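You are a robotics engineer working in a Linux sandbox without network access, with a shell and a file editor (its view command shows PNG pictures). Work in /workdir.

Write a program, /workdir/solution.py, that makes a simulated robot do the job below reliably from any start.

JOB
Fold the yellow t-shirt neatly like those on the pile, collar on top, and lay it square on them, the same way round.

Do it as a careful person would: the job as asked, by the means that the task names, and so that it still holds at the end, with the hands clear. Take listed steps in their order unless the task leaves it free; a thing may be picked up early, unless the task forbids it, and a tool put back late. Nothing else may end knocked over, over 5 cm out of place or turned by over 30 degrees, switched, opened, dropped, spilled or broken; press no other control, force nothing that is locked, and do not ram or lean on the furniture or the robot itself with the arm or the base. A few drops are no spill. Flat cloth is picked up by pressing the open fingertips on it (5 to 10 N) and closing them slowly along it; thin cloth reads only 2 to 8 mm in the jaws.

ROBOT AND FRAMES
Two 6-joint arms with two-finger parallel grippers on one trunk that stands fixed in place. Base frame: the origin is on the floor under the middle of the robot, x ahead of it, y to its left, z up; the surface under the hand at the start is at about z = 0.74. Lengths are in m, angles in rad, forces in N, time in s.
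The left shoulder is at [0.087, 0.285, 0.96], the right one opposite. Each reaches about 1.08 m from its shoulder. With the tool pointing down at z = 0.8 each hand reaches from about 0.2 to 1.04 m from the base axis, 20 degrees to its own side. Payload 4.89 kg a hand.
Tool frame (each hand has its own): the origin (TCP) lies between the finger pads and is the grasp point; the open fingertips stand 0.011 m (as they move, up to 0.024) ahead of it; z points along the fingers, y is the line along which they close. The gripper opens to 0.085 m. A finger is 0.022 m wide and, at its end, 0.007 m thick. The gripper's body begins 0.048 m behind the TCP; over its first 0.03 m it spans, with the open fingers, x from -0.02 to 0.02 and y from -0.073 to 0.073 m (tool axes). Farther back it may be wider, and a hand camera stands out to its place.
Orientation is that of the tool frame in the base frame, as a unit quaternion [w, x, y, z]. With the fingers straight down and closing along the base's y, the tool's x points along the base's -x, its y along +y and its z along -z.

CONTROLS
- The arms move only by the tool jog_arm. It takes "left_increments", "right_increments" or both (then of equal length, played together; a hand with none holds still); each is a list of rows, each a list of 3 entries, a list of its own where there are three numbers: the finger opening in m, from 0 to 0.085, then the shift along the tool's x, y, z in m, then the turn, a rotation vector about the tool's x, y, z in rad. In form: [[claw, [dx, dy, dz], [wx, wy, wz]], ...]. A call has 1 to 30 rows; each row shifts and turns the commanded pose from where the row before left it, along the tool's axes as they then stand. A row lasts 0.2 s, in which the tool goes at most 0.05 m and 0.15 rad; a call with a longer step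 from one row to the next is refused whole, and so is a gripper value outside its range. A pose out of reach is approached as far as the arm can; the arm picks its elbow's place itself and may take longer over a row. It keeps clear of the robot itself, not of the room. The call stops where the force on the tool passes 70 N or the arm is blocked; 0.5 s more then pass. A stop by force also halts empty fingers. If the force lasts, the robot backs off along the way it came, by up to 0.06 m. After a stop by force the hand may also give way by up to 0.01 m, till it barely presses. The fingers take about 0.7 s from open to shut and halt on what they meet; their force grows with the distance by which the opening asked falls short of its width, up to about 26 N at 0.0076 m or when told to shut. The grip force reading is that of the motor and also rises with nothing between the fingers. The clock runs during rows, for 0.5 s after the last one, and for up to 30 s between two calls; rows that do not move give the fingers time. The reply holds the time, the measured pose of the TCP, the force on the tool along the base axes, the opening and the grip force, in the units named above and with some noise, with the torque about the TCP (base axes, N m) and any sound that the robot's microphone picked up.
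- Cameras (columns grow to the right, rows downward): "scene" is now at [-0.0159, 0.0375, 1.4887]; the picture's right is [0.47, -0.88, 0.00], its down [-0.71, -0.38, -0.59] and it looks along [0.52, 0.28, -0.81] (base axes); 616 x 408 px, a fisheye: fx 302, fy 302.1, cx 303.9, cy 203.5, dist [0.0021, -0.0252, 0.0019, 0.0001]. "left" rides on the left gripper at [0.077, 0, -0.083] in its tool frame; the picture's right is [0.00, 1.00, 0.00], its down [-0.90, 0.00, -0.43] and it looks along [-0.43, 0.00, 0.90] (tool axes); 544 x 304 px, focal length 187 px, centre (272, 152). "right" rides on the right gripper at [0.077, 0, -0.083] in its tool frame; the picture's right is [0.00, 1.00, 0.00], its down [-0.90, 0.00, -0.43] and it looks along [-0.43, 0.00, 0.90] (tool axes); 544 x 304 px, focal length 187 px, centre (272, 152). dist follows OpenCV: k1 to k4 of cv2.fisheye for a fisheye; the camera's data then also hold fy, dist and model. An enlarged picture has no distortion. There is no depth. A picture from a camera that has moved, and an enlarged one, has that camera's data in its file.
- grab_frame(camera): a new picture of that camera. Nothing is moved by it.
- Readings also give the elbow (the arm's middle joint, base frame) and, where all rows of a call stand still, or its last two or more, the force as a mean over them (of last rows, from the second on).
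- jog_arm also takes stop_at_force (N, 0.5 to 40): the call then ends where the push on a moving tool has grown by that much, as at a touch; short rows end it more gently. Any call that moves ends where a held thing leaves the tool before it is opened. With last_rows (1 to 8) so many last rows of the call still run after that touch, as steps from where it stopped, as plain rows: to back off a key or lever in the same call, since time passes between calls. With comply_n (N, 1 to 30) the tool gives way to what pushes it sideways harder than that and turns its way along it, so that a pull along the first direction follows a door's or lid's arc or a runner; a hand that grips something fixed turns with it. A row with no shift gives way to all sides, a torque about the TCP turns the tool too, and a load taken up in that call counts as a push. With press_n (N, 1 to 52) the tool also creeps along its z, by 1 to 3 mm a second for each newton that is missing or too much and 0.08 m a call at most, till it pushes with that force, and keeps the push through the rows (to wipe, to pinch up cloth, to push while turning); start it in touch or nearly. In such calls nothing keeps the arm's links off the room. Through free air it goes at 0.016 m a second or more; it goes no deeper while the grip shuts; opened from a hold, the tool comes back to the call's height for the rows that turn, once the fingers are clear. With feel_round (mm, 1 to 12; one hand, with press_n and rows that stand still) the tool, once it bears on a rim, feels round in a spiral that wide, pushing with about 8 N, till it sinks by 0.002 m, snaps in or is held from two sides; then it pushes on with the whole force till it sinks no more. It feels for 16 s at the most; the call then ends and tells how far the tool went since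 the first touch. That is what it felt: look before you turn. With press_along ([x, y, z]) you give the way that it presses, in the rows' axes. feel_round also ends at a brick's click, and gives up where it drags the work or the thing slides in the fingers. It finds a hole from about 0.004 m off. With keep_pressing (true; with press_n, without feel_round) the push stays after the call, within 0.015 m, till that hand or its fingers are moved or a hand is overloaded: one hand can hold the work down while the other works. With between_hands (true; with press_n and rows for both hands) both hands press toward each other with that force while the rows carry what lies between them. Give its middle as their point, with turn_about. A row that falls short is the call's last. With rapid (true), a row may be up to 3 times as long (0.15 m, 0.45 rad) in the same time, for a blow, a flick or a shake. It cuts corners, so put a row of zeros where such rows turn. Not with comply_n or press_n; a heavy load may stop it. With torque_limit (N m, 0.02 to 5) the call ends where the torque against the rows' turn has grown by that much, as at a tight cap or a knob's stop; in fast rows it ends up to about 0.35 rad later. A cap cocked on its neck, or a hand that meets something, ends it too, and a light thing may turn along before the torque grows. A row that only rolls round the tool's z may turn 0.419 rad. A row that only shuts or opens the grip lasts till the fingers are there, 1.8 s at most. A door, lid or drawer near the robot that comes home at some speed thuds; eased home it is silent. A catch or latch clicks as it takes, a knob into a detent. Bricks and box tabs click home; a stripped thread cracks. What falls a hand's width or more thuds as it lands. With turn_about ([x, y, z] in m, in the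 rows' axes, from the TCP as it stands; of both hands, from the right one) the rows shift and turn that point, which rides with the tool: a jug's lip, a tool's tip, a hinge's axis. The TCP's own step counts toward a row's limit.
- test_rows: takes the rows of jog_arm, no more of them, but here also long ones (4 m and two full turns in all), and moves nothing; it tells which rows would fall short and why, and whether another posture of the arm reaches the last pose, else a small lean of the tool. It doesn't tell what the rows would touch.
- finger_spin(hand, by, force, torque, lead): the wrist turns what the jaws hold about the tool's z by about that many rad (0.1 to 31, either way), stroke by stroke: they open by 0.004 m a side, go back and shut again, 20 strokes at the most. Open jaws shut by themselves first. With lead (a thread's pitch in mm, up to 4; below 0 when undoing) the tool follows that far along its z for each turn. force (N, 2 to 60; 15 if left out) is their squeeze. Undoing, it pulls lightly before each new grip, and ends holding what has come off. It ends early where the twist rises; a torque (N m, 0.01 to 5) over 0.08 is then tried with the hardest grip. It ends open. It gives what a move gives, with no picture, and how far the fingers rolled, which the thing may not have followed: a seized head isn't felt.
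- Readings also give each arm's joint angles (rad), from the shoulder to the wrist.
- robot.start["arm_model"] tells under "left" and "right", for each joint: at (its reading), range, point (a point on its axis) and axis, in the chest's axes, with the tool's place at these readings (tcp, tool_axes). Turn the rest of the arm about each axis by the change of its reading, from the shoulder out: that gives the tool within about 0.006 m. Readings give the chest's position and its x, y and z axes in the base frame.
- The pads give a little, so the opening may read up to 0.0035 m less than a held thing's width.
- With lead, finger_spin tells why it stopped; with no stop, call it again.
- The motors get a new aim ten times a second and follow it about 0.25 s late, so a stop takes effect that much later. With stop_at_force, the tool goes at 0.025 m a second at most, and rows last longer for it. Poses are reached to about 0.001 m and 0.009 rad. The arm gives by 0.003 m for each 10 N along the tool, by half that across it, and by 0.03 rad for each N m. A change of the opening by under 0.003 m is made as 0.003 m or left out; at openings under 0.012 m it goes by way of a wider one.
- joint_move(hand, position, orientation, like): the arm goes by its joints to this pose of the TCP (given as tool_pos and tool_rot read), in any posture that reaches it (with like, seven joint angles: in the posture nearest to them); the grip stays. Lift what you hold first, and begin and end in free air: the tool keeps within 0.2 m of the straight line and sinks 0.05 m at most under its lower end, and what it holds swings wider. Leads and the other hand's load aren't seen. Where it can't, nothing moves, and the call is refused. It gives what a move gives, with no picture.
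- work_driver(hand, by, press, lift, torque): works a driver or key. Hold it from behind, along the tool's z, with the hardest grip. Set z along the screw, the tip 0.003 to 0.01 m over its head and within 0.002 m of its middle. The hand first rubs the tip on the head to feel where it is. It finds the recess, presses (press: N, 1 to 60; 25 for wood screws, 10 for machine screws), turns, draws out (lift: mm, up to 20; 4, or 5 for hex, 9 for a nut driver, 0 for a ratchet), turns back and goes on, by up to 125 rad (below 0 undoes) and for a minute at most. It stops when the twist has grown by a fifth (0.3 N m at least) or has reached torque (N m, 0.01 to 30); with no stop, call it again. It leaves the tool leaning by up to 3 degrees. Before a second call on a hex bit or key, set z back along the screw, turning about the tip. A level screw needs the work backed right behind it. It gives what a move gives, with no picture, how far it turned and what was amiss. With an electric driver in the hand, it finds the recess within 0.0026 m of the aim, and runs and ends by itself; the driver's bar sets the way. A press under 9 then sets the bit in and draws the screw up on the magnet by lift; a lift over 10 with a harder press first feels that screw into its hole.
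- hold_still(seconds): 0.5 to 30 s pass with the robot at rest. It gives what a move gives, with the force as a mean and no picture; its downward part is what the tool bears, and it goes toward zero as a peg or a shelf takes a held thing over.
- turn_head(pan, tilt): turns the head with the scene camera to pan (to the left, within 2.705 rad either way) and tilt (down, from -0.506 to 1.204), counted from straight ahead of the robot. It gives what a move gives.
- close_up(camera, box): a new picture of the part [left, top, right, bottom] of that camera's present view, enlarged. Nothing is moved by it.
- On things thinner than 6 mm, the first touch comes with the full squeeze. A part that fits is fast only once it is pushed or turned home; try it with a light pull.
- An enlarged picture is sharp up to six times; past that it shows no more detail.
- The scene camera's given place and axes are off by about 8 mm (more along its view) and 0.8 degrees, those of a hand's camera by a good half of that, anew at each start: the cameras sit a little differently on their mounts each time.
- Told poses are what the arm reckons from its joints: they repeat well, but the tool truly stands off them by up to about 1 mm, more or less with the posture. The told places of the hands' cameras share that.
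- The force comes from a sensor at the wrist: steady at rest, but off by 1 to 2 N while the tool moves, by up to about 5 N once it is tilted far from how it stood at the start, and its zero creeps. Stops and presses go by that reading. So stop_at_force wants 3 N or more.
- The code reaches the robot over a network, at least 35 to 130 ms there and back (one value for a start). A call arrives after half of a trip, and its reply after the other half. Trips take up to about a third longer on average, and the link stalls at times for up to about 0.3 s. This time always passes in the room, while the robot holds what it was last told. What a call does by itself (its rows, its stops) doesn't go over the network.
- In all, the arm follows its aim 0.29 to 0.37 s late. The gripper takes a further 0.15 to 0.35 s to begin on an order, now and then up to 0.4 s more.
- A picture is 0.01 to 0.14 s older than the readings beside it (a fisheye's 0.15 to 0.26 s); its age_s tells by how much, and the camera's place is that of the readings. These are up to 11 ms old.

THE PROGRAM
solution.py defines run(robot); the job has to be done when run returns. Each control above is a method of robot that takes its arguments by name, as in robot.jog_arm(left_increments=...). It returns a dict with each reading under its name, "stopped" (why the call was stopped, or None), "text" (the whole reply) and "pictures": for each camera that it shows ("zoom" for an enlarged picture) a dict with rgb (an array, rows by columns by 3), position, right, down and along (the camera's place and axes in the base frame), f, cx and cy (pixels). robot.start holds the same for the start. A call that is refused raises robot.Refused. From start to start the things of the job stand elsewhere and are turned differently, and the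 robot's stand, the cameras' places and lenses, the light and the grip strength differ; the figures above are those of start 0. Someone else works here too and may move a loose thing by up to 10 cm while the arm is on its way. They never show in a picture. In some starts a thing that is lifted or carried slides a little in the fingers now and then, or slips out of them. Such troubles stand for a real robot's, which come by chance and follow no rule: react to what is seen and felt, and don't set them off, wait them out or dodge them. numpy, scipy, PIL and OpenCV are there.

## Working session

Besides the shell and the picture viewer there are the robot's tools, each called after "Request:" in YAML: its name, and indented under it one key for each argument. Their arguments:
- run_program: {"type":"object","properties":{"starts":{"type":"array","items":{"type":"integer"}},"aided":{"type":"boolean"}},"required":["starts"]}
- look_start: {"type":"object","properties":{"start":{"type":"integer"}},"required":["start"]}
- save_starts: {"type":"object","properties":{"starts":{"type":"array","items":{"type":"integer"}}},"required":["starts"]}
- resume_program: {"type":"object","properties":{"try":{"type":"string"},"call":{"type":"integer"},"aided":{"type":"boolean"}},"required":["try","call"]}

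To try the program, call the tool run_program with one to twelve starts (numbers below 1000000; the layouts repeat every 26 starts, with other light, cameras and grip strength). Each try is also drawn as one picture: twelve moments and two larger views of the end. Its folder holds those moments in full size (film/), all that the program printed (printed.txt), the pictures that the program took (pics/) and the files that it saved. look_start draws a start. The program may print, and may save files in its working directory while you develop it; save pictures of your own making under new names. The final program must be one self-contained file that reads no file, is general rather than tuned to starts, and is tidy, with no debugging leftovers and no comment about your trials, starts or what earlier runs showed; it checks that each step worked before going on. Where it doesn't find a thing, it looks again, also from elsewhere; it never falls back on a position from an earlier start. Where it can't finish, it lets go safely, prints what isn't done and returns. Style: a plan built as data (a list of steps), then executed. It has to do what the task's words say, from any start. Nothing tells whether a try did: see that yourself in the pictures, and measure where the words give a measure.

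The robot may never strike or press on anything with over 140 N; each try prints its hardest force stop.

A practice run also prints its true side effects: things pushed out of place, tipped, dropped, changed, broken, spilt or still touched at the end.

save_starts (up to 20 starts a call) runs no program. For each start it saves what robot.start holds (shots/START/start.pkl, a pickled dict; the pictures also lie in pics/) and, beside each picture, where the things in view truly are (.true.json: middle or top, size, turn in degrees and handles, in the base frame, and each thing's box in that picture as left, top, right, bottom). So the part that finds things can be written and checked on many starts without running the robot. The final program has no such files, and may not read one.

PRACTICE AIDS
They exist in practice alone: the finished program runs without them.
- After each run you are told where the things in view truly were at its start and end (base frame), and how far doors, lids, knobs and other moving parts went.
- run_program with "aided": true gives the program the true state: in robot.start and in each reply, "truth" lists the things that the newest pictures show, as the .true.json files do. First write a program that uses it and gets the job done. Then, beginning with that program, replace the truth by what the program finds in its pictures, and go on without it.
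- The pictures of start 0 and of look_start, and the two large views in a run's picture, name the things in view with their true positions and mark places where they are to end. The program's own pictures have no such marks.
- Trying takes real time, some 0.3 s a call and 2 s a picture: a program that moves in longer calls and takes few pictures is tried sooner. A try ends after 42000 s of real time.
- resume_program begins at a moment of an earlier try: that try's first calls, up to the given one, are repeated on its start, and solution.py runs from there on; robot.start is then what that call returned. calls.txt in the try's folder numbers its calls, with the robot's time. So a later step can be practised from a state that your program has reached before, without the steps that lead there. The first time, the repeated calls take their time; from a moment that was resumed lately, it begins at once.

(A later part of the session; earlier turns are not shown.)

Request:
run_program:
  starts: [270,271,273,275,276,279,281,284,285,286,293,319]
  aided: false

```text
start 270: the program ran to its end; ended at 231 s after 96 calls; force stops 0; side effects: none; picture: runs/041_start270/film.png
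truly, at the start (base frame, m): yellow t-shirt middle [0.705, -0.101, 0.774], its own corners (two of the hem, then the upper outer ends) [[0.711, -0.137, 0.741], [0.675, -0.089, 0.741], [0.615, -0.058, 0.741], [0.772, -0.104, 0.741]], the middle of its top edge [0.684, -0.079, 0.803], 17% lying open
truly, at the end (base frame, m): yellow t-shirt middle [1.138, -0.58, 0.795], its own corners (two of the hem, then the upper outer ends) [[1.166, -0.442, 0.798], [1.238, -0.505, 0.794], [1.114, -0.57, 0.8], [1.155, -0.601, 0.797]], the middle of its top edge [1.196, -0.519, 0.791], 27% lying open
Done: the folded shirt lies on the pile.

start 271: the program ran to its end; ended at 185 s after 78 calls; force stops 0; side effects: none; picture: runs/041_start271/film.png
truly, at the start (base frame, m): yellow t-shirt middle [0.544, -0.049, 0.774], its own corners (two of the hem, then the upper outer ends) [[0.517, -0.074, 0.741], [0.537, -0.018, 0.741], [0.531, 0.05, 0.741], [0.578, -0.107, 0.741]], the middle of its top edge [0.551, -0.019, 0.803], 17% lying open
truly, at the end (base frame, m): yellow t-shirt middle [0.48, -0.773, 0.794], its own corners (two of the hem, then the upper outer ends) [[0.596, -0.76, 0.791], [0.588, -0.794, 0.796], [0.468, -0.74, 0.796], [0.486, -0.817, 0.791]], the middle of its top edge [0.566, -0.786, 0.797], 27% lying open
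Done: the folded shirt lies on the pile.

start 273: the program ran to its end; ended at 729 s after 305 calls; force stops 0; side effects: none; picture: runs/041_start273/film.png
truly, at the start (base frame, m): yellow t-shirt middle [0.505, 0.079, 0.774], its own corners (two of the hem, then the upper outer ends) [[0.496, 0.043, 0.741], [0.483, 0.101, 0.741], [0.441, 0.155, 0.741], [0.565, 0.049, 0.741]], the middle of its top edge [0.495, 0.108, 0.803], 18% lying open
truly, at the end (base frame, m): yellow t-shirt middle [0.429, -0.622, 0.793], its own corners (two of the hem, then the upper outer ends) [[0.559, -0.578, 0.799], [0.554, -0.685, 0.794], [0.414, -0.607, 0.802], [0.423, -0.67, 0.79]], the middle of its top edge [0.516, -0.623, 0.787], 31% lying open; folded red t-shirt middle [0.445, -0.615, 0.771], turned -89.0 degrees; folded teal t-shirt middle [0.455, -0.61, 0.75], turned -91.0 degrees
While spreading the shirt: the move was stopped: stopped in row 1 (right hand): the held thing left the tool; the commanded pose is now the measured one.
Could not spread the shirt flat and face down: the shirt would not lie flat.
While spreading the shirt: the right hand fell short.
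Done: the folded shirt lies on the pile.

start 275: the program ran to its end; ended at 223 s after 99 calls; force stops 0; side effects: none; picture: runs/041_start275/film.png
truly, at the start (base frame, m): yellow t-shirt middle [0.46, 0.12, 0.774], its own corners (two of the hem, then the upper outer ends) [[0.451, 0.084, 0.741], [0.438, 0.142, 0.741], [0.396, 0.197, 0.741], [0.52, 0.089, 0.741]], the middle of its top edge [0.45, 0.149, 0.803], 17% lying open
truly, at the end (base frame, m): yellow t-shirt middle [0.431, -0.564, 0.794], its own corners (two of the hem, then the upper outer ends) [[0.543, -0.529, 0.791], [0.55, -0.577, 0.791], [0.409, -0.571, 0.795], [0.442, -0.597, 0.79]], the middle of its top edge [0.518, -0.578, 0.793], 29% lying open; folded red t-shirt middle [0.445, -0.565, 0.771], turned -89.0 degrees; folded teal t-shirt middle [0.455, -0.561, 0.75], turned -91.0 degrees
Done: the folded shirt lies on the pile.

start 276: the program ran to its end; ended at 234 s after 99 calls; force stops 0; side effects: none; picture: runs/041_start276/film.png
truly, at the start (base frame, m): yellow t-shirt middle [0.779, 0.001, 0.774], its own corners (two of the hem, then the upper outer ends) [[0.805, 0.027, 0.741], [0.788, -0.029, 0.741], [0.798, -0.097, 0.741], [0.743, 0.057, 0.741]], the middle of its top edge [0.774, -0.029, 0.803], 17% lying open
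truly, at the end (base frame, m): yellow t-shirt middle [0.831, 0.625, 0.793], its own corners (two of the hem, then the upper outer ends) [[0.698, 0.586, 0.792], [0.714, 0.641, 0.79], [0.835, 0.62, 0.791], [0.842, 0.67, 0.79]], the middle of its top edge [0.752, 0.63, 0.788], 30% lying open
Done: the folded shirt lies on the pile.

start 279: the program ran to its end; ended at 219 s after 89 calls; force stops 0; side effects: none; picture: runs/041_start279/film.png
truly, at the start (base frame, m): yellow t-shirt middle [0.676, -0.003, 0.774], its own corners (two of the hem, then the upper outer ends) [[0.677, -0.04, 0.741], [0.648, 0.012, 0.741], [0.593, 0.052, 0.741], [0.742, -0.016, 0.741]], the middle of its top edge [0.658, 0.022, 0.803], 17% lying open
truly, at the end (base frame, m): yellow t-shirt middle [1.142, -0.452, 0.794], its own corners (two of the hem, then the upper outer ends) [[1.199, -0.319, 0.795], [1.251, -0.415, 0.794], [1.125, -0.438, 0.801], [1.149, -0.496, 0.787]], the middle of its top edge [1.195, -0.391, 0.788], 30% lying open
Done: the folded shirt lies on the pile.

start 281: the program ran to its end; ended at 466 s after 202 calls; force stops 0; side effects: none; picture: runs/041_start281/film.png
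truly, at the start (base frame, m): yellow t-shirt middle [0.649, 0.107, 0.774], its own corners (two of the hem, then the upper outer ends) [[0.666, 0.139, 0.741], [0.665, 0.08, 0.741], [0.693, 0.017, 0.741], [0.598, 0.151, 0.741]], the middle of its top edge [0.652, 0.076, 0.803], 18% lying open
truly, at the end (base frame, m): yellow t-shirt middle [0.719, 0.72, 0.793], its own corners (two of the hem, then the upper outer ends) [[0.593, 0.704, 0.789], [0.606, 0.75, 0.795], [0.719, 0.667, 0.795], [0.726, 0.703, 0.787]], the middle of its top edge [0.627, 0.728, 0.787], 27% lying open
Could not find it square on the pile: the shirt is off the pile's edges.
Done: the folded shirt lies on the pile.

start 284: the program ran to its end; ended at 202 s after 88 calls; force stops 0; side effects: none; picture: runs/041_start284/film.png
truly, at the start (base frame, m): yellow t-shirt middle [0.463, -0.004, 0.774], its own corners (two of the hem, then the upper outer ends) [[0.44, -0.033, 0.741], [0.452, 0.026, 0.741], [0.435, 0.092, 0.741], [0.504, -0.056, 0.741]], the middle of its top edge [0.465, 0.027, 0.803], 17% lying open
truly, at the end (base frame, m): yellow t-shirt middle [0.378, -0.614, 0.793], its own corners (two of the hem, then the upper outer ends) [[0.488, -0.575, 0.79], [0.498, -0.651, 0.8], [0.363, -0.59, 0.794], [0.377, -0.639, 0.786]], the middle of its top edge [0.459, -0.617, 0.795], 29% lying open; folded red t-shirt middle [0.395, -0.615, 0.771], turned -89.0 degrees; folded teal t-shirt middle [0.405, -0.611, 0.75], turned -91.0 degrees
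Done: the folded shirt lies on the pile.

start 285: the program ran to its end; ended at 267 s after 125 calls; force stops 0; side effects: none; picture: runs/041_start285/film.png
truly, at the start (base frame, m): yellow t-shirt middle [0.722, 0.043, 0.774], its own corners (two of the hem, then the upper outer ends) [[0.75, 0.067, 0.741], [0.728, 0.011, 0.741], [0.733, -0.057, 0.741], [0.69, 0.101, 0.741]], the middle of its top edge [0.714, 0.013, 0.803], 17% lying open
truly, at the end (base frame, m): yellow t-shirt middle [0.766, 0.673, 0.793], its own corners (two of the hem, then the upper outer ends) [[0.641, 0.661, 0.795], [0.662, 0.706, 0.799], [0.777, 0.652, 0.798], [0.78, 0.732, 0.79]], the middle of its top edge [0.679, 0.677, 0.787], 28% lying open
Done: the folded shirt lies on the pile.

start 286: the program ran to its end; ended at 266 s after 118 calls; force stops 0; side effects: none; picture: runs/041_start286/film.png
truly, at the start (base frame, m): yellow t-shirt middle [0.766, 0.18, 0.774], its own corners (two of the hem, then the upper outer ends) [[0.749, 0.148, 0.741], [0.75, 0.207, 0.741], [0.722, 0.27, 0.741], [0.817, 0.136, 0.741]], the middle of its top edge [0.763, 0.211, 0.803], 18% lying open
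truly, at the end (base frame, m): yellow t-shirt middle [0.682, -0.519, 0.794], its own corners (two of the hem, then the upper outer ends) [[0.802, -0.48, 0.8], [0.797, -0.535, 0.794], [0.681, -0.496, 0.796], [0.674, -0.571, 0.791]], the middle of its top edge [0.774, -0.521, 0.792], 28% lying open
Done: the folded shirt lies on the pile.

start 293: the program ran to its end; ended at 211 s after 94 calls; force stops 0; side effects: none; picture: runs/041_start293/film.png
truly, at the start (base frame, m): yellow t-shirt middle [0.717, 0.376, 0.774], its own corners (two of the hem, then the upper outer ends) [[0.691, 0.35, 0.741], [0.709, 0.406, 0.741], [0.699, 0.474, 0.741], [0.753, 0.319, 0.741]], the middle of its top edge [0.722, 0.406, 0.803], 18% lying open; folded red t-shirt middle [0.695, -0.315, 0.771], turned -89.0 degrees; folded teal t-shirt middle [0.705, -0.311, 0.75], turned -91.0 degrees
truly, at the end (base frame, m): yellow t-shirt middle [0.678, -0.32, 0.793], its own corners (two of the hem, then the upper outer ends) [[0.801, -0.274, 0.791], [0.801, -0.361, 0.799], [0.675, -0.265, 0.795], [0.672, -0.311, 0.788]], the middle of its top edge [0.761, -0.325, 0.787], 31% lying open; folded red t-shirt middle [0.695, -0.315, 0.771], turned -89.0 degrees; folded teal t-shirt middle [0.705, -0.311, 0.75], turned -91.0 degrees
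Done: the folded shirt lies on the pile.

start 319: the program ran to its end; ended at 223 s after 89 calls; force stops 0; side effects: none; picture: runs/041_start319/film.png
truly, at the start (base frame, m): yellow t-shirt middle [0.717, 0.376, 0.774], its own corners (two of the hem, then the upper outer ends) [[0.691, 0.35, 0.741], [0.709, 0.406, 0.741], [0.699, 0.474, 0.741], [0.753, 0.319, 0.741]], the middle of its top edge [0.722, 0.406, 0.803], 18% lying open
truly, at the end (base frame, m): yellow t-shirt middle [0.684, -0.315, 0.794], its own corners (two of the hem, then the upper outer ends) [[0.81, -0.285, 0.792], [0.795, -0.348, 0.799], [0.682, -0.262, 0.795], [0.671, -0.33, 0.787]], the middle of its top edge [0.771, -0.317, 0.787], 28% lying open; folded red t-shirt middle [0.695, -0.315, 0.771], turned -89.0 degrees; folded teal t-shirt middle [0.705, -0.311, 0.75], turned -91.0 degrees
Done: the folded shirt lies on the pile.
```

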